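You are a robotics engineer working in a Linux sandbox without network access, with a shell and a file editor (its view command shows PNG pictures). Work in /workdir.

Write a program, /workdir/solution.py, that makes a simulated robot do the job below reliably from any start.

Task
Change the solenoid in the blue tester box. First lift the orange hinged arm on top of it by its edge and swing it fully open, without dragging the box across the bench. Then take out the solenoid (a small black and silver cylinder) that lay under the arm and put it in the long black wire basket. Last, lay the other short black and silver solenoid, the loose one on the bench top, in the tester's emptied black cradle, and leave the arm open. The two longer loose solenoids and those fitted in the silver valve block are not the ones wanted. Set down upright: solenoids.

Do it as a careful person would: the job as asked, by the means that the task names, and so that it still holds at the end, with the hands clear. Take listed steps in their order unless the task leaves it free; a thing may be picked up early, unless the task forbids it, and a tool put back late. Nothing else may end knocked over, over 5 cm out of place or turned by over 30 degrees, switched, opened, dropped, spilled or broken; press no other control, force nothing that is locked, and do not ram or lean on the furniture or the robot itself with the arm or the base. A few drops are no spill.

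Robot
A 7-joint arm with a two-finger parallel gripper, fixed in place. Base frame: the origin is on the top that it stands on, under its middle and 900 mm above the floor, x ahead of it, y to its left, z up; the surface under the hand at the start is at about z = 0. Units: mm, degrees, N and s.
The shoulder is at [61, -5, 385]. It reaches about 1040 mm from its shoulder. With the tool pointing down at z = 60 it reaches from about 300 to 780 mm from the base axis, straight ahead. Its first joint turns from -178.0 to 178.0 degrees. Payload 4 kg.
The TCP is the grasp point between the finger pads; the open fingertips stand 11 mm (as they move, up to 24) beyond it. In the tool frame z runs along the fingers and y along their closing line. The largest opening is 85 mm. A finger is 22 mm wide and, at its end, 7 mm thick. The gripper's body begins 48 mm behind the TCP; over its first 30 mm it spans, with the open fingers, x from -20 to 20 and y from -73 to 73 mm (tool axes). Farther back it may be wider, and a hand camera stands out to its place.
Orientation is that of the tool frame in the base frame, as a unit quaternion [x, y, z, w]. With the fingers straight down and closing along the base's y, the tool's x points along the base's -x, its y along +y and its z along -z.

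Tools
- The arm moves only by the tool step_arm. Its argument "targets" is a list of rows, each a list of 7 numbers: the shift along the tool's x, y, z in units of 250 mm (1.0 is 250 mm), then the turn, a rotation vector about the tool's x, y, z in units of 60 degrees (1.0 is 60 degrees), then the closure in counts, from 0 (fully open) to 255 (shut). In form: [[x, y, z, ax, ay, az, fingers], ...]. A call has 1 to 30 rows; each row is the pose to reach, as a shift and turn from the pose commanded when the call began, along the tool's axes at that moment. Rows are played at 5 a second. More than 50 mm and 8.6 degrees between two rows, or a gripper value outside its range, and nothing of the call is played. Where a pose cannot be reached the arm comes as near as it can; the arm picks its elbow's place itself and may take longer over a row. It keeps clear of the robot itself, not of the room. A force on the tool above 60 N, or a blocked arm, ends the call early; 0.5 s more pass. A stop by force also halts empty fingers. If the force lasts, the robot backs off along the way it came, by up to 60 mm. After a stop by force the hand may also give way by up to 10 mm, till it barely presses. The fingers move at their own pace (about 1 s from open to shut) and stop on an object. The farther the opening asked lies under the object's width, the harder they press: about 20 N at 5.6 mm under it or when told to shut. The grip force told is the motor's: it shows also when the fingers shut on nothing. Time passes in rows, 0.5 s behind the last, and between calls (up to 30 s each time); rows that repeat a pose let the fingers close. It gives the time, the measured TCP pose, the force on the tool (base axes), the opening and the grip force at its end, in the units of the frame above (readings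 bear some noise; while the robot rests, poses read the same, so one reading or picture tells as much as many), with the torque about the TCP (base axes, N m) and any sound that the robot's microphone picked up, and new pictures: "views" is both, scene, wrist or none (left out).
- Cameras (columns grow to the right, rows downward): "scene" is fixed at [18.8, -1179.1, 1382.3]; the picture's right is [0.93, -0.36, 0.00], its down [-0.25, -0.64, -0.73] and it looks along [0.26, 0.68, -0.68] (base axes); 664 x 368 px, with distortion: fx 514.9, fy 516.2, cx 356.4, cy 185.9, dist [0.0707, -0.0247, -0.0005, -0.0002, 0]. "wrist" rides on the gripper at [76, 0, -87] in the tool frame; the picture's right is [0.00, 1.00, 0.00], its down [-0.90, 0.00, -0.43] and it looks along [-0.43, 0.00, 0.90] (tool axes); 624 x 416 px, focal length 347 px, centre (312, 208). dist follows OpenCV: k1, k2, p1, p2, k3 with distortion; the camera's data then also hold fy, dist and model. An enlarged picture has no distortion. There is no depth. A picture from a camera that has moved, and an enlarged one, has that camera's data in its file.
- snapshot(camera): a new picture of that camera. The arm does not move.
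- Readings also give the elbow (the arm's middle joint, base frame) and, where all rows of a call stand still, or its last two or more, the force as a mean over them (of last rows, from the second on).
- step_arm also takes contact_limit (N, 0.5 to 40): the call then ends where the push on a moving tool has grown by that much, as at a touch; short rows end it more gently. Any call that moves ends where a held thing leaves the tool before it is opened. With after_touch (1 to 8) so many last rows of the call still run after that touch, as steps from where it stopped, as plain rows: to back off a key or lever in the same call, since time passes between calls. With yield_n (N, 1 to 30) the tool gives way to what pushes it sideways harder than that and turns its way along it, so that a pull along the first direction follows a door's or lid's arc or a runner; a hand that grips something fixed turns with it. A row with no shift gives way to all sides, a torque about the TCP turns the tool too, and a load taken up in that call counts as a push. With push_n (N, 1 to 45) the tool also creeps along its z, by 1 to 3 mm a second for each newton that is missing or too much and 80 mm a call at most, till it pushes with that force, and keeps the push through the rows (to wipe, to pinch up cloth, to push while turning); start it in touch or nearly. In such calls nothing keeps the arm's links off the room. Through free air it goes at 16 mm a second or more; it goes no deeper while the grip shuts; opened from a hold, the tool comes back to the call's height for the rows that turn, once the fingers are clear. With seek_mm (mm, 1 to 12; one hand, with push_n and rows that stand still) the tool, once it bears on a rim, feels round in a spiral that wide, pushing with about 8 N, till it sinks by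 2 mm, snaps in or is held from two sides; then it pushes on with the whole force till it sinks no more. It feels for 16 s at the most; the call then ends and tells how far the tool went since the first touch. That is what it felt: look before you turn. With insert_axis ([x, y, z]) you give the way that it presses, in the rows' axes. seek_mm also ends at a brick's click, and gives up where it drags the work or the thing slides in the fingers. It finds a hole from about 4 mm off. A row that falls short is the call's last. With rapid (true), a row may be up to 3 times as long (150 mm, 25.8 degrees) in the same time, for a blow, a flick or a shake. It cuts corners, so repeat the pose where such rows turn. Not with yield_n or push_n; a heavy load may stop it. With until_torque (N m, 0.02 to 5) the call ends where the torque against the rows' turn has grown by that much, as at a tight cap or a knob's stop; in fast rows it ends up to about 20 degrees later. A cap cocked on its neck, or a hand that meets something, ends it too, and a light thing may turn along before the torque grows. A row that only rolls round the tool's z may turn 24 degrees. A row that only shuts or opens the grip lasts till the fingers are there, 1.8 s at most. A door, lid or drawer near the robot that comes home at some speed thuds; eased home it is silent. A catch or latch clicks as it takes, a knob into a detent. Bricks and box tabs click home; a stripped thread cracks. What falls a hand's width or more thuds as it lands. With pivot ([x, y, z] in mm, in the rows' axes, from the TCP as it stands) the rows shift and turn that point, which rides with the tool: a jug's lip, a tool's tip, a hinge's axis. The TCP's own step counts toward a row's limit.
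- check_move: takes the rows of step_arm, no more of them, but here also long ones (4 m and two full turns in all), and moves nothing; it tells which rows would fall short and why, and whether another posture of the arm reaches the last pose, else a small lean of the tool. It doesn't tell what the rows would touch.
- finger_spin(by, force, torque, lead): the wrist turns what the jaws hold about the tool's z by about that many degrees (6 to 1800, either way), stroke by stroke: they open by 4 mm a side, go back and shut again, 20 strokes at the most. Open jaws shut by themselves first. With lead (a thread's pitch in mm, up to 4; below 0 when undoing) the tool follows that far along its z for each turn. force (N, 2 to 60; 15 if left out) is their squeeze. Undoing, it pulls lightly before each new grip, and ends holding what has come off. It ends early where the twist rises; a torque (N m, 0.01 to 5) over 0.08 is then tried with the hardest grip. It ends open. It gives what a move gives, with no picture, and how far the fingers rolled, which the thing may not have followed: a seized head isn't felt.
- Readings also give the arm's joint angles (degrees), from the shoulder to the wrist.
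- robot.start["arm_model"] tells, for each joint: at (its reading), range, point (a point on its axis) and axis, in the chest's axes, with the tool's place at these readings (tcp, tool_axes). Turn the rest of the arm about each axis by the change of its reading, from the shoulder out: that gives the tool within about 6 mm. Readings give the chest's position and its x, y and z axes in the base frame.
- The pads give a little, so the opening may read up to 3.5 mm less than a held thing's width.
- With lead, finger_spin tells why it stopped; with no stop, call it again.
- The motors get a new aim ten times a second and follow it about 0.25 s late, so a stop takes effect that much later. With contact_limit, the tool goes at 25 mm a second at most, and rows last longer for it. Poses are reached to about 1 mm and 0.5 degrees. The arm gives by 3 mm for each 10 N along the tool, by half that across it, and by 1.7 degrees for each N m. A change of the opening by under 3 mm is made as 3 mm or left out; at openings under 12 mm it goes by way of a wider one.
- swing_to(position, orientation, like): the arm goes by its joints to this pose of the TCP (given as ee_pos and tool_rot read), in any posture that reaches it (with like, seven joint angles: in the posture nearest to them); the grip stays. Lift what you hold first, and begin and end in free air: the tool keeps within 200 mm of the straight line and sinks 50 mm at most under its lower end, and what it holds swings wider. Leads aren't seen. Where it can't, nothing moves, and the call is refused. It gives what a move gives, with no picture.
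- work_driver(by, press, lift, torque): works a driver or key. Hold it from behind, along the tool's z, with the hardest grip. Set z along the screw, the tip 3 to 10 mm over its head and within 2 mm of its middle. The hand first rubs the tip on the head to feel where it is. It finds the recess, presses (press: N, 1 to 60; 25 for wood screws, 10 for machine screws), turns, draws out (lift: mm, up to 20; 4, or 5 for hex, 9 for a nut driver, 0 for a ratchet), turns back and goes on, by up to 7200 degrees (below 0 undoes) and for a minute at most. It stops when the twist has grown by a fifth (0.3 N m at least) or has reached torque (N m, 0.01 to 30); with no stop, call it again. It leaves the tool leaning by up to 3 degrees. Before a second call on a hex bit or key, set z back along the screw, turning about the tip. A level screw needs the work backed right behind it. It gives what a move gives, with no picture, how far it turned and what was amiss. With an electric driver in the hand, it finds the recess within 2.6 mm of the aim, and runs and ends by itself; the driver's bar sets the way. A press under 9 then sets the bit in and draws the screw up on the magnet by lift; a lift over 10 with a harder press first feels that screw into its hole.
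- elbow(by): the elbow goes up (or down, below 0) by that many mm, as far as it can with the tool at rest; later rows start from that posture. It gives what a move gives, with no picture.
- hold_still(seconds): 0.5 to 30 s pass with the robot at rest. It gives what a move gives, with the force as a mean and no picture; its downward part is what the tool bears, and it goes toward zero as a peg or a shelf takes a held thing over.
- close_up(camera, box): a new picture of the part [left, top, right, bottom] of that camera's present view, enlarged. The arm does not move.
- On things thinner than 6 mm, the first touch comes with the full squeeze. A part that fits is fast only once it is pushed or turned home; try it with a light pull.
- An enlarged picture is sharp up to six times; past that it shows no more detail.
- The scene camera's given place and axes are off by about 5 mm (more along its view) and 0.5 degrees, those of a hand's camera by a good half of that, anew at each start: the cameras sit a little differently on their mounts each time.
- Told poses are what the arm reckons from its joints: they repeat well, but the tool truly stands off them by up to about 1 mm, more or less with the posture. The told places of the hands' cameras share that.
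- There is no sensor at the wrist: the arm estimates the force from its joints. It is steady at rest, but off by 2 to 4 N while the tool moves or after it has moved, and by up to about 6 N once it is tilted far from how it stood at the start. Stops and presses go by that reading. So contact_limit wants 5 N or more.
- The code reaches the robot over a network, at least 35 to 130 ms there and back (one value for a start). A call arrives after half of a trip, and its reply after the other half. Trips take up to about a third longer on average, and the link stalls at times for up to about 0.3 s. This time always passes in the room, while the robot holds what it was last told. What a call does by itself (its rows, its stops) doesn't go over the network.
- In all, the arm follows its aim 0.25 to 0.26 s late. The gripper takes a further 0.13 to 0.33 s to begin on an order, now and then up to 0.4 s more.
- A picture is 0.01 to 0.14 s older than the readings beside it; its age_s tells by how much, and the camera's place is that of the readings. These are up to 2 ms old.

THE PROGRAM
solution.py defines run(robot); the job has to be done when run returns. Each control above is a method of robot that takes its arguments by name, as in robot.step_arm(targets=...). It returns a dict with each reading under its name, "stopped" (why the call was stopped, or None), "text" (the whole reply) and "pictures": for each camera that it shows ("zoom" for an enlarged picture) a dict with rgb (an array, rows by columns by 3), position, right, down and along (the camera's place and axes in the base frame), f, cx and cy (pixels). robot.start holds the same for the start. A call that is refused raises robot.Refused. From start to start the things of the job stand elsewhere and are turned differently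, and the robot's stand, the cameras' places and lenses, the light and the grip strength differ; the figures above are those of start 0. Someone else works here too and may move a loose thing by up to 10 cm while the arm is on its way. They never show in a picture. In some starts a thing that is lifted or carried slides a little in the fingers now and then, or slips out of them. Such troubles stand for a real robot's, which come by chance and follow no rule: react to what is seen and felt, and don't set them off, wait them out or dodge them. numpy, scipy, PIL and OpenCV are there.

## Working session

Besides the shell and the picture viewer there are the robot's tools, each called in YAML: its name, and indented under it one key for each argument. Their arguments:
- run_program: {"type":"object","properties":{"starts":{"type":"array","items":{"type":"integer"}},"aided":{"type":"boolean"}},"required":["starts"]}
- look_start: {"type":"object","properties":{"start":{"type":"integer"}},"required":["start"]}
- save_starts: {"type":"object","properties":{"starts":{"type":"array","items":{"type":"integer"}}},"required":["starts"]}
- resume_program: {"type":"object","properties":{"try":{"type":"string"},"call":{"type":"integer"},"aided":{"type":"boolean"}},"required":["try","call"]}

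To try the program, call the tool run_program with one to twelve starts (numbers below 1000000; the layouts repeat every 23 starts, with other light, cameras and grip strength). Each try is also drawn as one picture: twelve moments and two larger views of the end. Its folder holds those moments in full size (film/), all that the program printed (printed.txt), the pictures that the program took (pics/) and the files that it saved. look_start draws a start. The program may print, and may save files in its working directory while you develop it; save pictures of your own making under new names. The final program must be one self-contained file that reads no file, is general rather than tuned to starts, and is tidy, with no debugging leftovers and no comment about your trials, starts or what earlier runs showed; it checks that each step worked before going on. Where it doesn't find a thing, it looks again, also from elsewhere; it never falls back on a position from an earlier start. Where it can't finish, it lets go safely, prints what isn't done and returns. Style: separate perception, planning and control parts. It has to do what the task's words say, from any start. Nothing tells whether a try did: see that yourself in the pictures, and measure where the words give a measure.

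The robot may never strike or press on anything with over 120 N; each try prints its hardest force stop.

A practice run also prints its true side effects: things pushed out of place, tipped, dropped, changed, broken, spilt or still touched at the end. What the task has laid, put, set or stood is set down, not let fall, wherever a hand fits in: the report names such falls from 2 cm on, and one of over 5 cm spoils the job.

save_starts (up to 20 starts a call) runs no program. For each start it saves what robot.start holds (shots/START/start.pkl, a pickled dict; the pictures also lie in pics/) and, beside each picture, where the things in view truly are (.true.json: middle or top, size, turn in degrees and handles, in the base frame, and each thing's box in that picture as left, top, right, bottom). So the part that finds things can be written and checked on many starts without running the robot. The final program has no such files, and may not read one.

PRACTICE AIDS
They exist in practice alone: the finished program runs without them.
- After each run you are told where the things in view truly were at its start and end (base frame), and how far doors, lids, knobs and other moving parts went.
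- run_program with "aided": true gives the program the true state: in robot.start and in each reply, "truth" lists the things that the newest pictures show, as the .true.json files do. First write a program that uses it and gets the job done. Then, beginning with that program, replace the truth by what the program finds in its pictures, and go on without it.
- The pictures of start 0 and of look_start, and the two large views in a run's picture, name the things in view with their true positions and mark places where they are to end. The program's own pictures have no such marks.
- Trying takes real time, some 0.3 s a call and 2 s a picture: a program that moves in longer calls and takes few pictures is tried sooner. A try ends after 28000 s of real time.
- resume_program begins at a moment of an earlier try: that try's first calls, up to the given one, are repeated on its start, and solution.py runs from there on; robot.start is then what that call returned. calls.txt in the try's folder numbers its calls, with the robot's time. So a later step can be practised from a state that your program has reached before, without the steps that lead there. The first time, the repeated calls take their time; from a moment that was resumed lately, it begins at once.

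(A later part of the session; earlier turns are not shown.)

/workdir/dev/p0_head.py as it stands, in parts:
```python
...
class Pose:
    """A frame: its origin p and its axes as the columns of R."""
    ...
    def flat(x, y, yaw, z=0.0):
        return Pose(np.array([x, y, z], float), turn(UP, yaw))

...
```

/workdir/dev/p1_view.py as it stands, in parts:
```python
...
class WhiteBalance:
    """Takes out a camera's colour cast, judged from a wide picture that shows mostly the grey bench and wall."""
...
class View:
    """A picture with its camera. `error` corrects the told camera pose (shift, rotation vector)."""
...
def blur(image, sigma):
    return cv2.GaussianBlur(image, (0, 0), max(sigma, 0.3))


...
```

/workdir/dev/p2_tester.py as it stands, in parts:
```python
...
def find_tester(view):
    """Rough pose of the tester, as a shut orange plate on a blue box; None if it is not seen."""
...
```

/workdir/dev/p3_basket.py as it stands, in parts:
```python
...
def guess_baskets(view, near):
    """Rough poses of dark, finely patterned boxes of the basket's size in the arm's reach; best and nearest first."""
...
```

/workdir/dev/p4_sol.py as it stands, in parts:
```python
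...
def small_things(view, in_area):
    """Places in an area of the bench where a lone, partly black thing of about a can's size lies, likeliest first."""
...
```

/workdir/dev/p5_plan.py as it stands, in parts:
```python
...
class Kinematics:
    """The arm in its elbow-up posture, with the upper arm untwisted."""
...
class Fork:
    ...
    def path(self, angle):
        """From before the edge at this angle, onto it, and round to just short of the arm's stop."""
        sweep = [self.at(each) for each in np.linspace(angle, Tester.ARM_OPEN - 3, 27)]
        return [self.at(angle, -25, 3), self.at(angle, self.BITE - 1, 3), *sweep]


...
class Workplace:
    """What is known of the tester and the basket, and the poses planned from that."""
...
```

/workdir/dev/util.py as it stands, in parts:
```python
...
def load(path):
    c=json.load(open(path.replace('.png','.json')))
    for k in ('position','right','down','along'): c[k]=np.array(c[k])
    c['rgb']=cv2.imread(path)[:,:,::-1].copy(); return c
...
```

```bash
cd /workdir/dev; cat p5_plan.py
```

```text
# ======================================================================================
# Planning
# ======================================================================================

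TRAVEL_HEIGHT = 250.0


class Kinematics:
    """The arm in its elbow-up posture, with the upper arm untwisted."""
    LIMITS = np.array([172, 122, 170, 143, 170, 114, 171])
    STRETCH_MARGIN, LEAST_WRIST_BEND = 5.0, 10.0

    def __init__(self, start):
        model = start["arm_model"]
        chest = Pose(np.array(start["chest position"]), np.array(start["chest axes"]).T)
        joints = chest.to_world(model["point"] + [model["tcp"]])
        self.shoulder = np.append(joints[0, :2], joints[1, 2])
        self.upper, self.fore, self.hand = (np.linalg.norm(joints[k + 2] - joints[k]) for k in (1, 3, 5))
        self.stretch = self.upper + self.fore - self.STRETCH_MARGIN

    def bearing(self, point):
        return azimuth(point - self.shoulder)

    def radius(self, point):
        return np.linalg.norm((point - self.shoulder)[:2])

    def polar(self, bearing, radius, z):
        return self.shoulder * [1, 1, 0] + heading(bearing) * radius + UP * z

    def joints(self, tool):
        """Joint angles for a tool pose; None if it is out of reach or close to a limit."""
        wrist = tool.p - self.hand * tool.R[:, 2] - self.shoulder
        distance = np.linalg.norm(wrist)
        if not abs(self.upper - self.fore) < distance <= self.stretch:
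            return None
        elbow = np.arccos((distance ** 2 - self.upper ** 2 - self.fore ** 2) / (2 * self.upper * self.fore))
        lift = np.arccos(wrist[2] / distance) - np.arctan2(self.fore * np.sin(elbow), self.upper + self.fore * np.cos(elbow))
        rest = (turn(UP, azimuth(wrist)) @ turn(Y, np.degrees(lift + elbow))).T @ tool.R @ np.diag([-1, -1, 1])
        angles = np.array([azimuth(wrist), np.degrees(lift), 0, np.degrees(elbow), -azimuth(rest[:, 2]),
                           np.degrees(np.arccos(np.clip(rest[2, 2], -1, 1))), -azimuth([-rest[2, 0], rest[2, 1]])])
        return angles if (np.abs(angles) <= self.LIMITS).all() and angles[5] >= self.LEAST_WRIST_BEND else None

    def reaches(self, *tools):
        return all(self.joints(tool) is not None for tool in tools)

    def spin(self, tool):
        """The tool's turn about its own z, from where its x points away from the shoulder."""
        return self.to_polar(tool)[5]

    def to_polar(self, tool):
        """A pose as [bearing, radius, z] of the wrist, the lean (2) and the spin; none of them wraps in use."""
        wrist = tool.p - self.hand * tool.R[:, 2]
        local = turn(UP, -self.bearing(wrist)) @ tool.R
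        lean = unit(np.cross(-UP, local[:, 2])) * np.degrees(np.arccos(np.clip(-local[2, 2], -1, 1)))
        spin = azimuth(Rotation.from_rotvec(-lean, degrees=True).apply(local[:, 0]))
        return np.array([self.bearing(wrist), self.radius(wrist), wrist[2], lean[0], lean[1], spin])

    def from_polar(self, values):
        bearing, radius, z, lean_x, lean_y, spin = values
        R = turn(UP, bearing) @ Rotation.from_rotvec([lean_x, lean_y, 0], degrees=True).as_matrix() @ pointing_down(spin)
        return Pose(self.polar(bearing, radius, z) + self.hand * R[:, 2], R)

    def raised(self, tool, z):
        """The tool brought up to this height, drawn towards the shoulder as far as the arm's reach asks."""
        tool = tool.at_height(max(z, tool.p[2]))
        wrist = tool.p - self.hand * tool.R[:, 2] - self.shoulder
        excess = np.linalg.norm(wrist[:2]) - np.sqrt(max((self.stretch - 1) ** 2 - wrist[2] ** 2, 0))
        return tool.moved(-max(excess, 0) * heading(azimuth(wrist)))

    def home(self, bearing):
        return Pose(self.polar(bearing, 380, 400), pointing_down(bearing))

    def route(self, start, goal):
        """Poses from start to goal at travel height that keep the wrist within its turn.
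        They run straight, except where they have to go round the base."""
        first, last = (self.to_polar(self.raised(tool, TRAVEL_HEIGHT)) for tool in (start, goal))
        stages = np.linspace(first, last, 13)
        swept = np.sin(np.radians(np.linspace(0, np.clip(abs(last[0] - first[0]), 1, 160), 13)))
        stages[:, 1] = np.maximum(swept[-1] / (swept[::-1] / first[1] + swept / last[1]), min(first[1], last[1], 430))
        return [*map(self.from_polar, stages), goal]


def in_steps(start, waypoints, mm, degrees):
    """Evenly paced poses through the waypoints, at most `mm` and `degrees` apart, slower at both ends."""
    poses = [start, *waypoints]
    lengths = [max(np.linalg.norm(b.p - a.p) / mm, angle_between(a.R, b.R) / degrees, 1e-6) for a, b in zip(poses, poses[1:])]
    marks = np.concatenate([[0], np.cumsum(lengths)])
    count = int(np.ceil(marks[-1]))
    pace = np.ones(count) if count < 4 else np.concatenate([[0.5], np.ones(count - 1), [0.5]])
    steps = []
    for mark in np.cumsum(pace) / pace.sum() * marks[-1]:
        k = min(np.searchsorted(marks, mark), len(lengths))
        a, b, share = poses[k - 1], poses[k], (mark - marks[k - 1]) / lengths[k - 1]
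        swing = Rotation.from_rotvec(Rotation.from_matrix(a.R.T @ b.R).as_rotvec() * share).as_matrix()
        steps.append(Pose(a.p + (b.p - a.p) * share, a.R @ swing))
    return steps


@dataclass(frozen=True)
class Fork:
    """The fingers as a loose fork round the orange arm's free edge, beside its knob."""
    skew: float
    OPENING, BESIDE_KNOB, BITE = 40.0, 30.0, 12.0

    def at(self, angle, depth=BITE, gap=0.0):
        """The tool in the tester's frame, with the edge `depth` inside the fork and `gap` off the lower finger."""
        lean = turn(X, np.interp(angle, (40, Tester.ARM_OPEN), (30, -5))) @ pointing_down(0)
        edge = Tester.arm_points([self.BESIDE_KNOB, Tester.ARM_LENGTH, -Tester.ARM_HALF_THICKNESS], angle)
        R = lean @ turn(Y, -self.skew)
        return Pose(edge + lean[:, 2] * depth - R[:, 2] * Hand.fingertip(self.OPENING) - R[:, 1] * (self.OPENING / 2 - gap), R)

    def path(self, angle):
        """From before the edge at this angle, onto it, and round to just short of the arm's stop."""
        sweep = [self.at(each) for each in np.linspace(angle, Tester.ARM_OPEN - 3, 27)]
        return [self.at(angle, -25, 3), self.at(angle, self.BITE - 1, 3), *sweep]


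@dataclass(frozen=True)
class Grip:
    """A way to hold a solenoid."""
    centre: float         # along the solenoid, midway between the pads
    width: float
    hold: float           # from the TCP out to the solenoid's axis
    across: bool = False  # whether the fingers close across its axis, not along it
    play: float = 14.0    # how much wider than that they open

    @staticmethod
    def by_ends(kind, depth):
        """The hand can lean far to either side, and so roll the solenoid upright. The fingers reach `depth` past its axis."""
        return Grip(kind.middle[0], kind.length, Hand.fingertip(kind.length) - depth)

    @staticmethod
    def by_shoulders(kind):
        """By the can's two faces, above the nozzle: less firm, but the solenoid hangs out beyond the fingertips."""
        width = kind.FRONT - kind.back
        return Grip(kind.FRONT - width / 2, width, Hand.fingertip(width) + kind.NOZZLE_RADIUS + 1)

    @staticmethod
    def by_block(kind):
        """An upright solenoid hangs out farther still like this."""
        return Grip(0.0, kind.BLOCK_LENGTH, Hand.fingertip(kind.BLOCK_LENGTH) + kind.RADIUS + 1)

    @staticmethod
    def by_can(kind, depth, play=14.0):
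        """For a solenoid with an end that the fingers cannot get at."""
        return Grip(-18.5, 2 * kind.RADIUS, Hand.fingertip(2 * kind.RADIUS) - depth, True, play)

    @staticmethod
    def by_nozzle(kind):
        """For a solenoid that stands on its back."""
        return Grip(kind.FRONT + 3, 2 * kind.NOZZLE_RADIUS, Hand.fingertip(2 * kind.NOZZLE_RADIUS), True, 18.0)

    @property
    def opening(self):
        return self.width + self.play

    def held(self, side, lean):
        """The solenoid's pose in the tool frame, with the hand leaning about its axis; `side` says which way round."""
        R = turn(UP, 90 * self.across) @ turn(Y, lean) @ np.column_stack([side * Y, side * X, -UP])
        return Pose(UP * self.hold - R[:, 0] * self.centre, R)

    def tools(self, pose, side, rows):
        """Origins and axes of the tool on a lying solenoid, for rows of [twist about the vertical, tip towards
        the nozzle, lean about the axis, offset along the pads]. A finger on the nozzle's side keeps its depth."""
        level, square = pose.turned(X, -roll_of(pose)), self.held(side, 0).inverse()
        pivot = X * (self.centre + (0 if self.across else self.width / 2))
        swings = Rotation.from_euler("ZYX", rows[:, :3] * [1, -1, 1], degrees=True).as_matrix()
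        arms = square.p - pivot + rows[:, 3:] * (X if self.across else Y)
        return level.to_world(pivot + np.einsum("nij,nj->ni", swings, arms)), level.R @ swings @ square.R

    def misfit(self, row):
        """A cost for pads that do not close squarely on the solenoid."""
        return 4 * np.abs(row[0]) + (0.2 if self.across else 2.5) * np.abs(row[1]) + 3 * np.abs(row[3])

    def held_after(self, pose, side, row):
        """The solenoid's pose in the tool frame once the pads have squared it up."""
        p, R = self.tools(pose, side, np.array([row * [0, self.across, 1, 1]]))
        return Pose(p[0], R[0]).inverse() * pose


@dataclass(frozen=True)
class SetDown:
    """A way into the basket: waypoints from above the rim down, and the gap left under the solenoid."""
    path: list
    gap: float
    pitch: float
    lean: float

    def moved(self, shift):
        return replace(self, path=[pose.moved(shift) for pose in self.path])


@dataclass(frozen=True)
class Grasp:
    grip: Grip
    tool: Pose
    held: Pose
    set_down: SetDown = None

    def following(self, planned, seen):
        """Carried over to a slightly different pose of the solenoid, keeping the hand's lean."""
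        swing = turn(UP, Rotation.from_matrix(seen.R @ planned.R.T).as_rotvec(degrees=True)[2])
        centre = X * self.grip.centre
        return replace(self, tool=Pose(seen.to_world(centre) + swing @ (self.tool.p - planned.to_world(centre)),
                                       swing @ self.tool.R))


def lift_over_rim(positions, orientations, boxes, margin):
    """How far each tool pose (in the basket's frame) has to rise for these boxes to pass down clear of the walls."""
    rings = [rectangle_outline(Basket.HALF_LENGTH + out, Basket.HALF_WIDTH + out, Basket.RIM, 6)
             for out in (-1 - margin, Basket.WIRE + margin)]
    hooks = lattice((-162, 162), (-40, -33, 33, 40), [Basket.RIM])
    rim = np.vstack(rings + [hooks])
    rim = rim[np.abs(rim[:, 0] - positions[:, 0].mean()) < 140 + np.ptp(positions[:, 0]) / 2]
    starts = ((rim - positions[:, None]) @ orientations).astype(np.float32)
    upward = np.where(np.abs(orientations[:, None, 2]) < 1e-4, 1e-4, orientations[:, None, 2]).astype(np.float32)
    lift = np.full(len(positions), -np.inf)
    for low, high in np.asarray(boxes, np.float32):
        one, other = (low - starts) / upward, (high - starts) / upward
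        near, far = np.minimum(one, other), np.maximum(one, other)
        enter = np.maximum(np.maximum(near[..., 0], near[..., 1]), near[..., 2])
        leave = np.minimum(np.minimum(far[..., 0], far[..., 1]), far[..., 2])
        lift = np.maximum(lift, np.where(enter < leave, -enter, -np.inf).max(1, initial=-np.inf))
    return lift


class Workplace:
    """What is known of the tester and the basket, and the poses planned from that."""
    MOST_LEAN, ROOM_BEHIND, WORK_RADIUS = 50.0, 270.0, 720.0

    def __init__(self, arm):
        self.arm, self.tester, self.basket = arm, None, None

    def near_end_first(self, basket):
        """The basket's pose with its x running away from the robot or to the robot's right."""
        return basket if basket.R[:, 0] @ heading(self.arm.bearing(basket.p) - 45) > 0 else basket.turned(UP, 180)

    # ---- where things lie ----

    def in_work_area(self, points):
        """Round the tester, on this side of its wall, and within the hand's reach."""
        x, y, _ = np.moveaxis(self.tester.to_local(points), -1, 0)
        from_base = np.hypot(points[..., 0], points[..., 1])
        return (np.hypot(x, y) < self.WORK_RADIUS) & (y < self.ROOM_BEHIND + 45) & (from_base > 150) & (from_base < 900)

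    def in_basket(self, points):
        if self.basket is None:
            return False
        return (np.abs(self.basket.to_local(points)[..., :2]) < (Basket.HALF_LENGTH, Basket.HALF_WIDTH)).all(-1)

    def over_tester(self, points, half_size=(Tester.HALF_LENGTH, Tester.HALF_DEPTH)):
        return (np.abs(self.tester.to_local(points)[..., :2]) < half_size).all(-1)

    def resting(self, points):
        """The points at the height of the axis of a solenoid that lies there."""
        on_base = self.over_tester(points, (Tester.BASE_HALF_LENGTH, Tester.BASE_HALF_DEPTH))
        floor = np.select([on_base, self.over_tester(points), self.in_basket(points)],
                          [Tester.CRADLE_FLOOR, Tester.TOP, Basket.FLOOR])
        return points * [1, 1, 0] + UP * (floor[..., None] + Solenoid.RADIUS)

    def in_cradle(self, kind, pose):
        x, y, z = self.tester.to_local(pose.to_world(kind.middle))
        return (abs(x) < Tester.RAIL_HALF_LENGTH - kind.length / 2 + 2 and abs(y) < 6
                and abs(z - Tester.CRADLE_FLOOR - kind.RADIUS) < 4 and abs(wrap(pose.yaw - self.tester.yaw, 180)) < 12)

    # ---- poses to look from ----

    def survey_poses(self):
        """High views that between them cover the bench round the robot."""
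        return [Pose(self.arm.polar(bearing, 430, 400), pointing_down(bearing)).turned(Y, 20) for bearing in (0, -45, -90, 45, 90)]

    def overview(self, point):
        """A high pose that has this place well inside the hand camera's picture."""
        bearing = self.arm.bearing(point)
        return self.arm.raised(Pose(point * [1, 1, 0] + heading(bearing) * 30, pointing_down(bearing)), 360)

    def calibration_poses(self, point):
        """Three views of a place, turned and raised enough to tell the camera's errors from the place's own."""
        bearing = self.arm.bearing(point)
        return [Pose(point + UP * height - heading(bearing + spin) * back, pointing_down(bearing + spin))
                for spin, height, back in ((80, 110, 40), (0, 220, 20), (-80, 110, 40))]

    def view_of_basket(self, basket, mount):
        """A reachable pose with the camera as nearly over the basket's middle as may be, and all of it in view."""
        rim = basket.to_world(rectangle_outline(Basket.HALF_LENGTH, Basket.HALF_WIDTH, Basket.RIM, 90))
        for place in sorted(lattice(range(0, -301, -20), range(0, -121, -20), (410, 440, 470)),
                            key=lambda place: np.hypot(place[0], 3 * place[1]) + place[2]):
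< truncated lines 288-301 >
...elf.in_basket(point):
            return self.view_of_basket(self.basket, mount)
        for tool in self.views_round_tester(point):
            if self.arm.reaches(tool):
                return tool
        bearing, radius = self.arm.bearing(point), self.arm.radius(point)
        tool = Pose(self.arm.polar(bearing, max(radius - 30, 275), TRAVEL_HEIGHT), pointing_down(bearing))
        return self.off_the_wall(self.arm.raised(tool.turned(Y, np.clip((radius - 650) / 8, 0, 30)), TRAVEL_HEIGHT))

    def views_round_tester(self, point):
        """For a place on or close by the tester: poses from which neither its open arm nor its sides are in the way."""
        half_size = np.array([Tester.HALF_LENGTH, Tester.HALF_DEPTH])
        if self.over_tester(point):
            yield Pose(self.tester.p + UP * TRAVEL_HEIGHT, pointing_down(self.tester.yaw - 90))
        elif self.over_tester(point, half_size + 45):
            local = self.tester.to_local(point)[:2]
            outwards = self.tester.yaw + azimuth(local - np.clip(local, -half_size, half_size))
            for aside in (0, 35, -35):
                yield Pose(np.append(point[:2], TRAVEL_HEIGHT), pointing_down(outwards + aside))

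    def side_views(self, pose):
        """Poses at travel height that show a solenoid from either side."""
        offset = 0.35 * (TRAVEL_HEIGHT - pose.p[2])
        for side in (90, -90):
            tools = (Pose(pose.at_height(TRAVEL_HEIGHT).p + heading(yaw) * offset, pointing_down(yaw))
                     for yaw in pose.yaw + side + np.array([0, 25, -25]))
            yield from itertools.islice((tool for tool in tools if self.arm.reaches(tool) and not self.too_far_back(tool)), 1)

    def search_views(self, point, mount):
        """Where to look for a solenoid that went missing at this point: (pose, middle of the area, its radius)."""
        areas = [(point, 150)] + [(thing.p, radius) for thing, radius in ((self.tester, 150), (self.basket, 150))
                                  if np.linalg.norm((thing.p - point)[:2]) < 350]
        views = [(self.view_of(middle, mount), middle, radius) for middle, radius in areas]
        views.append((self.off_the_wall(self.overview(point)), point, 290))
        return [view for view in views if view[0] is not None and self.arm.reaches(view[0])]

    # ---- room for the hand ----

    def too_far_back(self, tool):
        """How far the hand goes beyond the room that it may use behind the tester, which is plugged into a wall there."""
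        return max(self.tester.to_local(tool.to_world(hand_points(round(Hand.WIDEST))))[:, 1].max() - self.ROOM_BEHIND, 0)

    def off_the_wall(self, tool):
        return tool.moved(-self.too_far_back(tool) * self.tester.R[:, 1])

    def hand_is_clear(self, tool, opening):
        points = tool.to_world(hand_points(round(opening)))
        if points[:, 2].min() < (Basket.FLOOR if self.in_basket(tool.p) else 0) + 1:
            return False
        if not self.in_basket(tool.p) and self.too_far_back(tool):
            return False
        x, y, z = self.tester.to_local(points).T
        behind_arm = (y - Tester.HINGE[1]) - (z - Tester.HINGE[2]) * np.tan(np.radians(Tester.ARM_OPEN - 90))
        if ((np.abs(x) < 57) & (behind_arm > -10) & (behind_arm < 30) & (z < Tester.HINGE[2] + Tester.ARM_LENGTH + 4)).any():
            return False
        if any(((np.abs(x) > x0) & (np.abs(x) < x1) & (y > y0) & (y < y1) & (z < top)).any()
               for (x0, x1), (y0, y1), top in Tester.KEEP_OUT):
            return False
        if self.basket is None or np.linalg.norm((tool.p - self.basket.p)[:2]) > 330:
            return True
        local = self.basket.inverse() * tool
        return lift_over_rim(local.p[None], local.R[None], Hand.boxes(opening), 1.0)[0] <= 0

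    def above(self, tool):
        """Where the hand waits before it goes down to this pose."""
        return self.arm.raised(tool, Basket.RIM + 55) if self.in_basket(tool.p) else tool.moved(UP * 50)

    def admits(self, tool, grip):
        return (self.arm.reaches(tool, self.above(tool))
                and all(self.hand_is_clear(tool, opening) for opening in (grip.opening, grip.width)))

    # ---- opening the tester ----

    def plan_opening(self, angle):
        """The fork's path from this opening angle on; None if the robot cannot reach all of it."""
        paths = ([self.tester * pose for pose in Fork(skew).path(angle)] for skew in (22, 11, 0))
        return next((path for path in paths if self.arm.reaches(*path)), None)

    # ---- into the cradle ----

    def cradle_poses(self, held):
        """Tool poses that lay a solenoid held like this in the cradle: (cost, tool), cheapest first.
        One that is held end on is set on its back's rim, half way over."""
        end, pitch, roll = lattice((0, 180), (0, -45), range(-180, 180, 5)).T
        axes = self.tester.R @ Rotation.from_euler("ZYX", np.column_stack([end, pitch, roll]), degrees=True).as_matrix()
        lean = np.degrees(np.arccos(np.clip(-axes[:, 2] @ held.R[2], -1, 1)))
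        costs = 4 * np.abs(roll) + 10 * np.abs(pitch) + 0.3 * lean + 3 * np.maximum(lean - 35, 0) + end / 36
        heights = heading(np.abs(pitch))[:, :2] @ (Solenoid.RADIUS, NEW.length / 2)
        for index in np.argsort(costs):
            for gap in (0.5, 3.0, 6.0) if lean[index] <= self.MOST_LEAN else ():
                middle = self.tester.to_world(UP * (Tester.CRADLE_FLOOR + heights[index] + gap))
                yield costs[index], Pose(middle - axes[index] @ NEW.middle, axes[index]) * held.inverse()

    def plan_laying(self, grip, held):
        """(cost, tool) of the best way into the cradle; the tool is None if there is none."""
        return next((option for option in self.cradle_poses(held) if self.admits(option[1], grip)), (np.inf, None))

    def grasps(self, kind, pose):
        """Ways to take a solenoid as it lies: (cost, grasp)."""
        free_lean = 35 if self.over_tester(pose.p) else 20  # off the tester, things unseen may stand close by
        leans, can_leans, can_tips = range(-50, 51, 5), range(-25, 26, 5), (0, -10, 10, -25, 25, -40, 40)
        for (extra, grip, *angles), side in itertools.product((
                (0, Grip.by_ends(kind, 9), [0], [0], leans),
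                (8, Grip.by_ends(kind, 7), [0], [0], leans),
                (16, Grip.by_ends(kind, 5), range(-12, 13, 6), range(-10, 16, 5), leans),
                (110, Grip.by_shoulders(kind), range(-12, 13, 6), range(0, 16, 5), leans),
                (150, Grip.by_can(kind, 5), (0, -10, 10), can_tips, can_leans),
                (150, Grip.by_can(kind, 5, play=28), (-22, 22, -35, 35), can_tips, can_leans),
                (260, Grip.by_can(kind, 2), (0, -10, 10), can_tips, can_leans)), (1, -1)):
            rows = lattice(*angles, [0])
            for row, tool in zip(rows, map(Pose, *grip.tools(pose, side, rows))):
                slant = np.degrees(np.arccos(np.clip(-tool.R[2, 2], -1, 1)))
                yield (extra + grip.misfit(row) + 0.3 * slant + 5 * max(slant - free_lean, 0)
                       + 0.2 * max(abs(self.arm.spin(tool)) - 120, 0)), Grasp(grip, tool, grip.held_after(pose, side, row))

    def grasps_on_end(self, kind, pose):
        """Ways to take a standing solenoid; best with the fingers to either side of its block."""
        grip = Grip.by_nozzle(kind)
        for spin, slant in lattice(range(-180, 180, 15), range(-20, 21, 10)):
            R = pointing_down(azimuth(pose.R[:, 2]) + spin) @ turn(Y, slant)
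            tool = Pose(pose.to_world(X * (grip.centre + 0.2 * abs(slant))) - R[:, 2] * grip.hold, R)
            yield 2 * abs(slant) + abs(wrap(spin, 180)), Grasp(grip, tool, tool.inverse() * pose)

    def grasps_in_basket(self, kind, pose):
        """The hand only just fits into the basket, so here each way to take a solenoid is searched for."""
        roll = roll_of(pose)
        ways = [(0, Grip.by_ends(kind, 3), (-14, -8, -40, -6), (14, 22, 40, 6)),
                (40, Grip.by_shoulders(kind), (-16, -1, -40, -6), (16, 22, 40, 6)),
                (80, Grip.by_can(kind, 3, play=36), (-45, -40, -40, -6), (45, 40, 40, 8))]
        if abs(roll) < 70:
            ways.append((100, Grip.by_block(kind), (-12, -1, max(roll - 42, -40), -5), (12, 14, min(roll + 42, 40), 5)))
        for (extra, grip, lowest, highest), side in itertools.product(ways, (1, -1)):

            def score(rows):
                p, R = grip.tools(self.basket.inverse() * pose, side, rows)
                excess = np.maximum.reduce([self.lowest_in_basket(grip, p, R, Hand.boxes(grip.opening), 1.5) - p[:, 2],
                                            self.overreach(p, R), (lowest - rows).max(1), (rows - highest).max(1)])
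                return -grip.misfit(rows.T) - 60 * np.maximum(excess, 0)

            for start in (-15, 15):
                row, value = evolve(score, (0, 5, start, 0), np.subtract(highest, lowest) / 4, 14, 120)
                if value > -grip.misfit(row) - 30:
                    tool = Pose(*(values[0] for values in grip.tools(pose, side, row[None])))
                    yield extra - value, Grasp(grip, tool, grip.held_after(pose, side, row))

    def plan_grasp_for_cradle(self, kind, pose, missed):
        """The grasp from which the solenoid can be laid in the cradle most nearly upright, unlike any that missed."""
        grasps = self.grasps_on_end if stands_on_end(pose) else self.grasps_in_basket if self.in_basket(pose.p) else self.grasps
        options = [(cost + 120 * sum(is_near(grasp.tool, tool, 15, 25) for tool in missed), grasp)
                   for cost, grasp in grasps(kind, pose)]
        best, best_cost = None, np.inf
        for cost, grasp in sorted(options, key=lambda option: option[0]):
            if cost >= best_cost:
                break
            if cost + next(self.cradle_poses(grasp.held), [np.inf])[0] < best_cost and self.admits(grasp.tool, grasp.grip):
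                cost += self.plan_laying(grasp.grip, grasp.held)[0]
                if cost < best_cost:
                    best, best_cost = grasp, cost
        DEBUG('grasp', best_cost, best and best.grip.width, best and self.arm.to_polar(best.tool)[3:])
        return best

    # ---- into the basket ----

    def lowest_in_basket(self, grip, positions, orientations, boxes, margin):
        """For tool poses in the basket's frame: the lowest height with the fingers off the floor and the boxes off the walls."""
        pads = np.vstack([corners(box) for width in (grip.width, grip.opening) for box in Hand.fingers(width)[[0, 1, 4, 5]]])
        return np.maximum(Basket.FLOOR + 1.5 - (orientations[:, 2] @ pads.T).min(1),
                          positions[:, 2] + lift_over_rim(positions, orientations, boxes, margin))

    def overreach(self, positions, orientations):
        """For tool poses in the basket's frame: how far the arm's stretch or the wrist's turn would be exceeded."""
        wrists = positions - self.arm.hand * orientations[:, :, 2] - self.basket.to_local(self.arm.shoulder)
        spins = wrap(azimuth(orientations[:, :, 0].T) - azimuth(wrists.T))
        return np.maximum(np.linalg.norm(wrists, axis=1) - self.arm.stretch + 1, (np.abs(spins) - 164) / 5)

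    def plan_set_down(self, kind, grip, held, any_roll=False):
        """The hand is about as wide as the basket and the arm near full stretch: search place, turn and lean
        for the least fall. With any_roll the grasp is still to be chosen, and will make up for the lean."""
        entry_shift, entry_height, half_way = -20 * X, Basket.RIM + 35, 80.0
        axis = held.to_world([[kind.back, 0, 0], [kind.FRONT, 0, 0]])
        body = np.array([axis.min(0) - [13, 0, 12], axis.max(0) + [13, 0, 12]])
        boxes = np.vstack([Hand.boxes(grip.opening), [body]])

        def judge(rows):
            R = Rotation.from_euler("ZYX", rows[:, 2:], degrees=True).as_matrix() @ pointing_down(-90)
            p = np.column_stack([rows[:, :2], np.zeros(len(rows))]) - R[:, :, 2] * grip.hold
            rise, solenoid_up = R[:, 2], R[:, 2] @ held.R
            resting = Basket.FLOOR - (rise @ axis.T).min(1) + kind.RADIUS * np.sqrt(1 - solenoid_up[:, 0] ** 2)
            p[:, 2] = np.maximum(resting, self.lowest_in_basket(grip, p, R, boxes, 3.0))
            gap, pitch = p[:, 2] - resting, np.abs(rows[:, 3])
            roll = 0 if any_roll else np.abs(np.degrees(np.arctan2(solenoid_up[:, 1], solenoid_up[:, 2])))
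            entry = p + entry_shift + UP * (entry_height - resting - gap + grip.hold)[:, None]
            overreach = np.max([self.overreach(place, R) for place in (p, p + UP * half_way, entry)], 0)
            cost = (gap * (1 + pitch / 15) + 0.35 * pitch + 0.08 * np.abs(rows[:, 4]) + 0.05 * np.abs(rows[:, 2])
                    + 0.3 * roll + 2 * np.maximum(roll - 3, 0) + 5 * np.maximum(overreach, 0)
                    + 10 * np.maximum(np.abs(rows[:, 1]) - 28, 0))
            return cost, gap, p, R, entry

        random, best_row, best_cost = np.random.default_rng(0), None, np.inf
        for middle in ([-80, -10, 0, -3, 2], [-75, 10, 0, -12, 14]):
            spread = np.array([20, 10, 6, 8, 8])
            for _ in range(12):
                rows = middle + spread * random.standard_normal((160, 5))
                costs = judge(rows)[0]
                elite = rows[np.argsort(costs)[:16]]
                middle, spread = elite.mean(0), 0.4 * spread + 0.75 * elite.std(0)
                if costs.min() < best_cost:
                    best_row, best_cost = elite[0], costs.min()
        _, gap, p, R, entry = (values[0] for values in judge(best_row[None]))
        path = [self.basket * Pose(place, R) for place in (entry, p + UP * half_way, p)]
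        DEBUG('set-down', grip.width, best_row, gap, best_cost)
        return SetDown(path, gap, abs(best_row[3]), best_row[4]) if self.arm.reaches(*path) else None

    def plan_grasp_for_basket(self, kind, pose):
        """The firmest grasp of an upright solenoid in the cradle that leaves no more than a short fall in the basket.
        The camera faces away from the open arm."""
        side = 1 if (pose.R[:, 0] @ self.tester.R[:, 0]) < 0 else -1
        for grip, longest_fall in ((Grip.by_ends(kind, 8), 4.5), (Grip.by_ends(kind, 5), 5.5), (Grip.by_block(kind), 35)):
            plan = self.plan_set_down(kind, grip, grip.held(side, 0), any_roll=True)
            if plan is not None and plan.gap + plan.pitch / 3 <= longest_fall:
                held = grip.held(side, plan.lean)
                return Grasp(grip, pose * held.inverse(), held, plan)
        return None


@functools.lru_cache(maxsize=None)
def hand_points(opening):
    """Points that fill the hand, closely on the fingers."""
    boxes = Hand.boxes(opening)
    steps = np.where(boxes[:, 1, 2] > 0, 4.0, 14.0)
    return np.vstack([lattice(*[np.linspace(low, high, int((high - low) / step) + 2) for low, high in box.T])
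                      for box, step in zip(boxes, steps)])
```

```bash
cd /workdir/dev; cat p6_control.py; cat dbg.py; cat build.py; python - <<'E'
import json
d=json.load(open('/workdir/shots/1020/pics/000_scene.true.json'))
for t in d['things']: print(t)
E
```

```text
# ======================================================================================
# Control
# ======================================================================================

class Setback(Exception):
    """A step did not work, and may be tried again."""


class Dropped(Setback):
    """The held solenoid has left the fingers."""


class Blocked(Setback):
    """The hand met something on its way."""


class FellShort(Setback):
    """The arm did not get to a pose, with nothing in its way."""


class Failure(Exception):
    """The job cannot be finished."""


class Arm:
    """Moves the robot and takes its pictures."""
    ROWS_PER_CALL, TOUCH = 20, 7.0

    def __init__(self, robot):
        self.robot, self.reading = robot, robot.start
        self.kinematics = Kinematics(robot.start)
        self.first_tool = self.tool
        pictures = robot.start["pictures"]
        self.balance = {camera: WhiteBalance(pictures[camera]) for camera in ("scene", "wrist")}
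        self.first_views = {camera: View(balance(pictures[camera])) for camera, balance in self.balance.items()}
        self.mount = self.tool.inverse() * self.first_views["wrist"].camera
        self.camera_error = np.zeros(6)
        self.closure, self.held_width, self.collisions = 0, None, 0

    @property
    def tool(self):
        return Pose(np.array(self.reading["ee_pos"], float), Rotation.from_quat(self.reading["tool_rot"]).as_matrix())

    @property
    def opening(self):
        return self.reading["grip_width"]

    # ---- moves ----

    def play(self, poses, **options):
        """One call of rows, given as poses in the base frame. Returns why it stopped, if it did."""
        here = self.tool
        rows = [[*(here.to_local(pose.p) / 250).tolist(),
                 *(Rotation.from_matrix(here.R.T @ pose.R).as_rotvec(degrees=True) / 60).tolist(), self.closure]
                for pose in poses + poses[-1:]]
        try:
            self.reading = self.robot.step_arm(targets=rows, views="none", **options)
        except self.robot.Refused as refusal:
            raise FellShort(f"a move was refused ({refusal})") from refusal
        if self.reading["stopped"]: DEBUG('stop', self.reading["stopped"][:60], self.tool.p, self.reading["force"])
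        self.check_hold()
        return self.reading["stopped"]

    def check_hold(self):
        if self.held_width is not None and ("left the tool" in (self.reading["stopped"] or "")
                                            or self.opening < self.held_width - 5):
            self.held_width = None
            raise Dropped("the solenoid slipped out of the fingers")

    def is_at(self, pose, mm, degrees):
        return is_near(self.tool, pose, mm, degrees)

    def move(self, waypoints, mm=35.0):
        """Through the waypoints to the last of them, `mm` a row; gently while something is held."""
        start = self.tool
        poses = in_steps(start, waypoints, *((mm, 7.5) if self.held_width is None else (min(mm, 16.0), 5.0)))
        for first in range(0, len(poses), self.ROWS_PER_CALL):
            part = poses[first:first + self.ROWS_PER_CALL]
            stopped = self.play(part)
            if not stopped and not self.is_at(part[-1], 6, 3) and self.is_at(part[-1], 30, 10):
                DEBUG('lag', self.tool.p, part[-1].p, self.reading["joint angles"], self.reading["force"])
                stopped = self.play(in_steps(self.tool, part[-1:], 10, 3))
            if stopped:
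                self.back_off([start, *poses])
                raise Blocked("the hand met something")
            if not self.is_at(part[-1], 9, 4):
                DEBUG('short', self.tool.p, part[-1].p, self.reading["joint angles"], self.reading["force"])
                raise FellShort("the arm could not get there")

    def back_off(self, way):
        """After a collision: two rows back along the way that led to it."""
        self.collisions += 1
        reached = np.argmin([np.linalg.norm(pose.p - self.tool.p) + 3 * angle_between(pose.R, self.tool.R) for pose in way])
        self.play(in_steps(self.tool, way[max(reached - 2, 0):max(reached, 1)][::-1], 15, 5)[:self.ROWS_PER_CALL])

    def feel(self, waypoints, limit=TOUCH):
        """Slowly through the waypoints, stopping at a touch. Returns the way left to the last of them."""
        poses = in_steps(self.tool, waypoints, 5.0, 3.0)
        for first in range(0, len(poses), self.ROWS_PER_CALL):
            if self.play(poses[first:first + self.ROWS_PER_CALL], contact_limit=limit):
                break
        return float(np.linalg.norm(self.tool.p - waypoints[-1].p))

    def settle(self, goal):
        """Take out what a long move has left of its error."""
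        if not self.is_at(goal, 1.0, 0.5):
            self.move([goal])

    def swing_directly(self, goal):
        joints = self.kinematics.joints(goal)
        if joints is None:
            raise FellShort("a pose is out of reach")
        try:
            self.reading = self.robot.swing_to(position=goal.p.tolist(), like=joints.tolist(),
                                               orientation=Rotation.from_matrix(goal.R).as_quat().tolist())
        except self.robot.Refused as refusal:
            raise FellShort(f"a swing was refused ({refusal})") from refusal
        self.check_hold()
        if self.reading["stopped"]:
            self.collisions += 1
            raise Blocked("the hand met something")

    def swing(self, goal):
        """By the joints into the planning posture, in free air; by way of a high pose if no way leads there at once."""
        bearing = self.kinematics.bearing(self.tool.p)
        for by_way_of in ([], *([self.kinematics.home(bearing + aside)] for aside in (0, 30, -30))):
            with contextlib.suppress(FellShort):
                for pose in (*by_way_of, goal):
                    self.swing_directly(pose)
                return
            DEBUG('swing refused')
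        raise FellShort("the arm found no way into its working posture")

    def unwind(self):
        """Back into the planning posture; high and close to the base, where the hand has room to swing out."""
        self.rise(TRAVEL_HEIGHT)
        home = self.kinematics.home(self.kinematics.bearing(self.tool.p))
        with contextlib.suppress(FellShort):
            self.move([Pose(home.p, self.tool.R)])
        self.swing(home)

    def travel(self, goal):
        """To a pose, by way of the travel height unless it is close by."""
        if self.is_at(goal, 1.0, 0.5):
            return
        if self.is_at(goal.at_height(self.tool.p[2]), 25, 20):
            self.move([goal])
        else:
            if self.reading["joint angles"][5] < 0:
                self.unwind()
            try:
                self.move(self.kinematics.route(self.tool, goal))
            except FellShort:
                self.unwind()
                self.move(self.kinematics.route(self.tool, goal))
        self.settle(goal)

    def rise(self, z, mm=25.0):
        self.move([self.kinematics.raised(self.tool, z)], mm)

    # ---- fingers ----

    def set_opening(self, opening):
        self.held_width, self.closure = None, Hand.counts(opening)
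        for _ in range(3):
            if abs(self.opening - opening) > 2.5:
                self.play([self.tool] * 3)

    def grip(self, width):
        """Close on something of this width, and check that it is there."""
        self.closure = Hand.counts(width - 10)
        self.play([self.tool] * 7)
        DEBUG('grip', self.opening, self.reading["grasp_force"])
        if not width - 4 < self.opening < width + 2.5:
            raise Setback(f"the fingers closed to {self.opening:.0f} mm instead of {width:.0f}")
        self.held_width = self.opening

    # ---- pictures ----

    def as_view(self, camera, picture):
        picture = self.balance[camera](picture)
        if camera == "scene":
            return View(picture)
        return View(picture, self.camera_error, [self.tool.to_world(corners(box)) for box in Hand.fingers(self.opening)])

    def look(self, camera):
        return self.as_view(camera, self.robot.snapshot(camera=camera)["pictures"][camera])

    def close_up(self, camera, point, radius):
        """An enlarged view that shows `radius` mm round a point."""
        view = self.first_views[camera]
        if camera == "wrist":
            point = self.first_tool.to_world(self.tool.to_local(point))
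        half = np.clip(radius * view.pixels_per_mm(point) / view.size[1], 1 / 12, 1 / 2) * view.size
        middle = np.clip(view.project(point), half, view.size - half)
        box = np.round([*(middle - half), *(middle + half)]).astype(int).tolist()
        return self.as_view(camera, self.robot.close_up(camera=camera, box=box)["pictures"]["zoom"])




import pickle as _pk, time as _tm
_L=[]; _T={}
def _f(a):
    if isinstance(a,(float,np.floating)): return f'{a:.2f}' if abs(a)<10 else f'{a:.1f}'
    if isinstance(a,(np.ndarray,list)): return '['+' '.join(f'{x:.1f}' for x in np.ravel(a))+']'
    return str(a)
def DEBUG(*a):
    s=' '.join(_f(x) for x in a); _L.append(dict(msg=s)); open('debug.txt','a').write(s+'\n')
class _Spy:
    def __init__(s,r): s._r=r; s.start=r.start; s.Refused=r.Refused; s.n=0; s.keep('start',{},r.start)
    def keep(s,name,kw,o):
        _L.append(dict(name=name,n=s.n,kw=kw,o={k:v for k,v in o.items() if k!='pictures'},pics={k:{kk:(cv2.imencode('.png',vv)[1] if kk=='rgb' else vv) for kk,vv in p.items()} for k,p in (o.get('pictures') or {}).items()}))
        for t in o.get('truth') or []:
            if t['name'] in('spare solenoid','lock-up solenoid'):
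                c=np.array(t['centre']); old=_T.get(t['name'])
                if old is None or np.linalg.norm(old[0]-c)>1.5 or abs(old[1]-t['tilt'])>2: DEBUG('   truth',t['name'][:5],c,t['yaw'],'tilt',t['tilt'],t['foot_top_z']); _T[t['name']]=(c,t['tilt'])
    def __getattr__(s,name):
        def f(**kw):
            if s.n>900: raise SystemExit('call budget')
            o=getattr(s._r,name)(**kw); s.n+=1
            if name in('snapshot','close_up'): DEBUG(f'  #{s.n} t={o.get("time_s")}',name,kw['camera'])
            s.keep(name,kw,o); return o
        return f
_run=run
def run(robot):
    try: _run(_Spy(robot))
    finally: _pk.dump(_L,open('log.pkl','wb'))
import sys,re
src=''.join(open('/workdir/dev/'+f).read() for f in ('p0_head.py','p1_view.py','p2_tester.py','p3_basket.py','p4_sol.py','p5_plan.py','p6_control.py','p7_job.py'))
if 'final' in sys.argv: src=''.join(l for l in src.splitlines(True) if 'DEBUG' not in l)
else: src+=open('/workdir/dev/dbg.py').read()
for extra in sys.argv[1:]:
    if extra.endswith('.py'): src+=open('/workdir/dev/'+extra).read()
compile(src,'s','exec'); open('/workdir/solution.py','w').write(src); print(len(src.splitlines()),'lines')
{'name': 'probe arm', 'centre': [526.0, 74.0, 115.0], 'handles': [[503.0, 50.0, 133.0]], 'moves': 'turns', 'axis': [-0.71, 0.71, 0.0], 'pivot': [555.0, 103.0, 113.0], 'now': 0.1, 'shut_open': [-9.0, 106.0], 'box': [296, 168, 340, 193]}
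{'name': 'spare solenoid', 'centre': [515.0, 51.0, 94.0], 'size': [51.0, 24.0, 31.0], 'yaw': -45.0, 'tilt': 0, 'foot_top_z': [79.0, 110.0], 'box': [306, 189, 326, 198]}
{'name': 'lock-up solenoid', 'centre': [216.0, -212.0, 16.0], 'size': [54.0, 24.0, 31.0], 'yaw': -36.0, 'tilt': 0, 'foot_top_z': [0.0, 31.0], 'box': [217, 327, 246, 342]}
{'name': 'tester cradle', 'top': [509.0, 57.0, 79.0], 'size': [96.0, 30.0], 'yaw': -45.0}
{'name': 'solenoid tester', 'centre': [509.0, 57.0, 60.0], 'size': [220.0, 160.0, 119.0], 'yaw': -45.0, 'tilt': 0, 'foot_top_z': [0.0, 119.0], 'box': [264, 165, 363, 245]}
{'name': 'steel parts dish', 'centre': [438.0, -170.0, 21.0], 'size': [150.0, 146.0, 42.0], 'yaw': -45.0, 'tilt': 0, 'foot_top_z': [0.0, 42.0], 'box': [289, 250, 356, 307]}
{'name': 'test key', 'centre': [509.0, -57.0, 35.0], 'handles': [[507.0, -58.0, 35.0]], 'moves': 'slides', 'axis': [0.71, 0.71, 0.0], 'now': -0.0, 'shut_open': [0.0, 2.0], 'box': [328, 233, 336, 239]}
{'name': 'tester on key', 'centre': [480.0, -29.0, 35.0], 'handles': [[479.0, -30.0, 35.0]], 'moves': 'slides', 'axis': [0.71, 0.71, 0.0], 'now': -0.0, 'shut_open': [0.0, 2.0], 'box': [314, 229, 321, 235]}
{'name': 'servo cover', 'centre': [339.0, -85.0, 6.0], 'size': [90.0, 90.0, 12.0], 'yaw': -45.0, 'tilt': 0, 'foot_top_z': [0.0, 12.0], 'box': [252, 259, 290, 291]}
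{'name': 'spacer sleeve', 'centre': [659.0, -364.0, 4.0], 'size': [8.0, 8.0, 7.0], 'yaw': -45.0, 'tilt': 0, 'foot_top_z': [0.0, 7.0]}
{'name': 'valve body bolt', 'centre': [703.0, -314.0, 4.0], 'size': [27.0, 8.0, 8.0], 'yaw': 178.0, 'tilt': 13, 'foot_top_z': [-1.0, 9.0], 'box': [448, 287, 460, 294]}
{'name': 'valve body bolt', 'centre': [708.0, -300.0, 4.0], 'size': [27.0, 8.0, 8.0], 'yaw': 175.0, 'tilt': 10, 'foot_top_z': [-1.0, 8.0], 'box': [447, 282, 458, 288]}
{'name': 'valve body bolt', 'centre': [699.0, -334.0, 4.0], 'size': [27.0, 8.0, 8.0], 'yaw': -156.0, 'tilt': 21, 'foot_top_z': [-2.0, 9.0], 'box': [453, 292, 463, 303]}
{'name': 'valve body bolt', 'centre': [701.0, -346.0, 4.0], 'size': [27.0, 8.0, 8.0], 'yaw': 176.0, 'tilt': 11, 'foot_top_z': [-1.0, 8.0], 'box': [456, 298, 468, 304]}
```

```bash
cd /workdir/dev; export OMP_NUM_THREADS=1 OPENBLAS_NUM_THREADS=1; python - <<'E'
import json,glob
names=set()
for f in glob.glob('/workdir/shots/10[23]*/pics/000_scene.true.json'):
    names|={t['name'] for t in json.load(open(f))['things']}
print(names)
E
cat > t66.py <<'E'
from lg import *
import multiprocessing as mp, os
def one(s):
    d=pickle.load(open(f'/workdir/shots/{s}/start.pkl','rb'))
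    T={t['name']:t for t in json.load(open(f'/workdir/shots/{s}/pics/000_scene.true.json'))['things']}
    p=d['pictures']['scene']; v=View(WhiteBalance(p)(p))
    te=T.get('solenoid tester'); r=dict(s=s)
    f=find_tester(v)
    true=Pose.flat(*te['centre'][:2],te['yaw']) if te else None
    r['te']=(np.linalg.norm(f.p-true.p) if f and true else (99 if true else -1))
    if true is None: return r
    b=[t for n,t in T.items() if 'basket' in n and 'centre' in t]
    g=guess_baskets(v,true.p)
    r['ba']=[round(float(np.linalg.norm(x.p[:2]-b[0]['centre'][:2]))) for x in g] if b else None
    W=Workplace(Kinematics(d)); W.tester=true
    th=small_things(v,W.in_work_area); n=T.get('lock-up solenoid')
    r['new']=next((k for k,x in enumerate(th) if np.linalg.norm(x[:2]-n['centre'][:2])<30),-1) if n else None
    for c in ('scene','wrist'):
        x=d['pictures'][c]['rgb'].astype(np.float32).mean(2)
        hp=np.abs(x-blur(x,1.0)); r[c+'_grain']=float(np.percentile(hp,30)); 
        g1=np.hypot(cv2.Sobel(blur(x,0.5),5,1,0),cv2.Sobel(blur(x,0.5),5,0,1)); g2=np.hypot(cv2.Sobel(blur(x,2),5,1,0),cv2.Sobel(blur(x,2),5,0,1))
        r[c+'_sharp']=float(np.percentile(g1,99.5)/np.percentile(g2,99.5)); r[c+'_light']=float(np.median(x))
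    return r
if __name__=='__main__':
    S=sorted(int(os.path.basename(d)) for d in glob.glob('/workdir/shots/*') if os.path.exists(d+'/start.pkl'))
    with mp.Pool(2) as P: R=P.map(one,S)
    pickle.dump(R,open('/tmp/t66.pkl','wb'))
    for r in R:
        if r['te']>25 or r['te']<0 or not r.get('ba') or r['ba'][0]>60 or r['new'] is None or r['new']<0 or r['new']>2: print(r['s'],r['s']%23,round(r['te']),r.get('ba'),r.get('new'))
    for k in ('wrist_grain','wrist_sharp','wrist_light','scene_grain','scene_sharp','scene_light'):
        o=sorted((r for r in R if k in r),key=lambda r:r[k]); print(k,[(r['s'],round(r[k],2)) for r in o[:5]+[o[len(o)//2]]+o[-5:]])
E
time python t66.py
```

```text
{'paint brush', 'solenoid tester cord', 'bath heat key', 'test key', 'bath start key', 'tester on key', 'ultrasonic bath', 'bath lid', 'valve body bolt', 'ultrasonic bath cord', 'funnel', 'mesh basket', 'gearbox fluid bottle', 'measuring jug', 'spare solenoid', 'probe arm', 'lock-up solenoid', 'spacer sleeve', 'lid', 'solenoid tester', 'tester cradle', 'ultrasonic bath plug', 'steel parts dish', 'solenoid tester plug', 'servo cover'}
0 0 28 None -1
1 1 4 None -1
2 2 4 None 0
3 3 16 None 1
4 4 5 None 0
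5 5 11 None 5
6 6 10 None 1
7 7 31 None 0
8 8 5 None 0
9 9 7 None 0
10 10 17 None 1
11 11 17 None 2
12 12 4 None 0
13 13 2 None 2
14 14 15 None 0
15 15 18 None 4
16 16 11 None 0
17 17 4 None 1
18 18 8 None 0
19 19 20 None 3
20 20 31 None 0
21 21 4 None 1
22 22 8 None 1
23 0 19 None 1
24 1 13 None -1
25 2 12 None 0
26 3 23 None 3
27 4 10 None 1
28 5 26 None 1
29 6 17 None -1
30 7 8 None 0
31 8 15 None 0
32 9 34 None 1
33 10 10 None 1
34 11 34 None -1
35 12 10 None 0
36 13 13 None 2
37 14 22 None -1
38 15 17 None 7
39 16 30 None 0
1000 11 7 None 0
1001 12 12 None 1
1002 13 8 None -1
1003 14 19 None 0
1004 15 17 None 3
1005 16 12 None 3
1006 17 24 None 6
1007 18 15 None 2
1008 19 13 None 1
1009 20 19 None 0
1010 21 17 None 2
1011 22 36 None 0
1012 0 20 None 0
1013 1 9 None -1
1014 2 5 None 2
1015 3 9 None 3
1016 4 25 None 0
1017 5 17 None 1
1018 6 23 None 1
1019 7 36 None 1
1020 8 26 None 0
1021 9 22 None 1
1022 10 9 None 2
1023 11 6 None 3
1024 12 48 None -1
1025 13 5 None 6
1026 14 18 None 1
1027 15 6 None 0
1028 16 5 None 0
1029 17 11 None 0
1030 18 3 None 1
1031 19 13 None 0
1032 20 7 None 0
1033 21 16 None 0
1034 22 9 None 2
1035 0 5 None 3
1036 1 9 None 5
1037 2 14 None 2
1038 3 15 None 0
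1039 4 14 None 1
1040 5 8 None 0
1041 6 22 None 4
1042 7 27 None 0
1043 8 3 None 0
1044 9 14 None 0
1045 10 12 None 2
1046 11 18 None 6
1047 12 17 None 0
1048 13 10 None 2
1049 14 12 None 0
1050 15 25 None 3
1051 16 27 None 2
1052 17 10 None 2
1053 18 4 None 0
1054 19 11 None 0
1055 20 18 None 3
1056 21 8 None 2
1057 22 15 None -1
1058 0 57 None -1
1059 1 13 None 3
1060 2 18 None 2
1061 3 26 None 2
1062 4 11 None 0
1063 5 7 None 0
1064 6 14 None 0
1065 7 4 None 0
1066 8 4 None 0
1067 9 24 None 0
1068 10 23 None 4
1069 11 5 None 1
1070 12 12 None 0
1071 13 1 None 1
1072 14 10 None 0
1073 15 9 None 1
1074 16 13 None 1
1075 17 15 None 3
1076 18 7 None 0
1077 19 9 None 1
1078 20 4 None 0
1079 21 13 None 0
1080 22 5 None 0
1081 0 15 None 1
1082 1 13 None 3
1083 2 7 None 1
1084 3 26 None 1
1085 4 6 None 4
1086 5 21 None 3
1087 6 18 None -1
1088 7 25 None -1
1089 8 13 None 0
1090 9 12 None 0
1091 10 16 None 5
1092 11 30 None 4
1093 12 14 None 0
1094 13 27 None 4
1095 14 20 None 2
1096 15 16 None 2
1097 16 25 None 1
1098 17 11 None 3
1099 18 12 None 0
1100 19 9 None 0
1101 20 28 None 1
1102 21 6 None 0
1103 22 7 None 0
1104 0 11 None 3
1105 1 23 None 7
1106 2 25 None -1
1107 3 15 None 0
1108 4 10 None 3
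1109 5 3 None 4
1110 6 33 None 2
1111 7 17 None 1
1112 8 12 None 0
1113 9 4 None 0
1114 10 3 None 3
1115 11 41 None -1
1116 12 6 None 1
1117 13 22 None 3
1118 14 15 None 4
1119 15 11 None 1
1120 16 29 None 2
1121 17 8 None 5
1122 18 20 None 0
1123 19 11 None 0
1124 20 17 None 0
1125 21 8 None 2
1126 22 12 None 0
1127 0 21 None 1
1128 1 17 None -1
1129 2 14 None 0
1130 3 13 None 1
1131 4 19 None 0
1132 5 17 None 5
1133 6 11 None 2
1134 7 13 None 0
1135 8 12 None 1
1136 9 12 None 0
1137 10 4 None 5
1138 11 14 None 4
1139 12 7 None 1
wrist_grain [(30, 0.31), (1135, 0.32), (23, 0.32), (16, 0.35), (1134, 0.36), (1092, 0.61), (1040, 0.98), (1016, 1.0), (20, 1.02), (1023, 1.03), (1132, 1.04)]
wrist_sharp [(1011, 1.71), (1087, 1.72), (1137, 1.73), (1055, 1.76), (1044, 1.82), (1120, 2.37), (19, 2.83), (1070, 2.84), (1019, 2.84), (1121, 2.87), (1132, 3.1)]
wrist_light [(1010, 78.0), (1126, 79.33), (1021, 79.67), (10, 83.67), (1057, 83.67), (1028, 106.0), (1091, 135.33), (36, 135.67), (1084, 145.0), (1039, 155.67), (15, 160.33)]
scene_grain [(1015, 0.43), (1110, 0.45), (1127, 0.46), (18, 0.46), (12, 0.48), (1120, 0.67), (1010, 1.03), (1087, 1.04), (34, 1.06), (1123, 1.07), (1028, 1.07)]
scene_sharp [(25, 1.97), (12, 2.0), (1067, 2.01), (1131, 2.02), (1102, 2.02), (1117, 2.26), (26, 2.56), (1047, 2.57), (1105, 2.58), (1050, 2.62), (1115, 2.65)]
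scene_light [(1109, 75.67), (1102, 82.33), (1037, 83.33), (7, 84.33), (1104, 84.67), (13, 113.33), (1003, 140.67), (9, 141.0), (15, 143.0), (1072, 146.33), (29, 147.33)]
real	1m27.948s
user	2m37.181s
sys	0m9.080s
```

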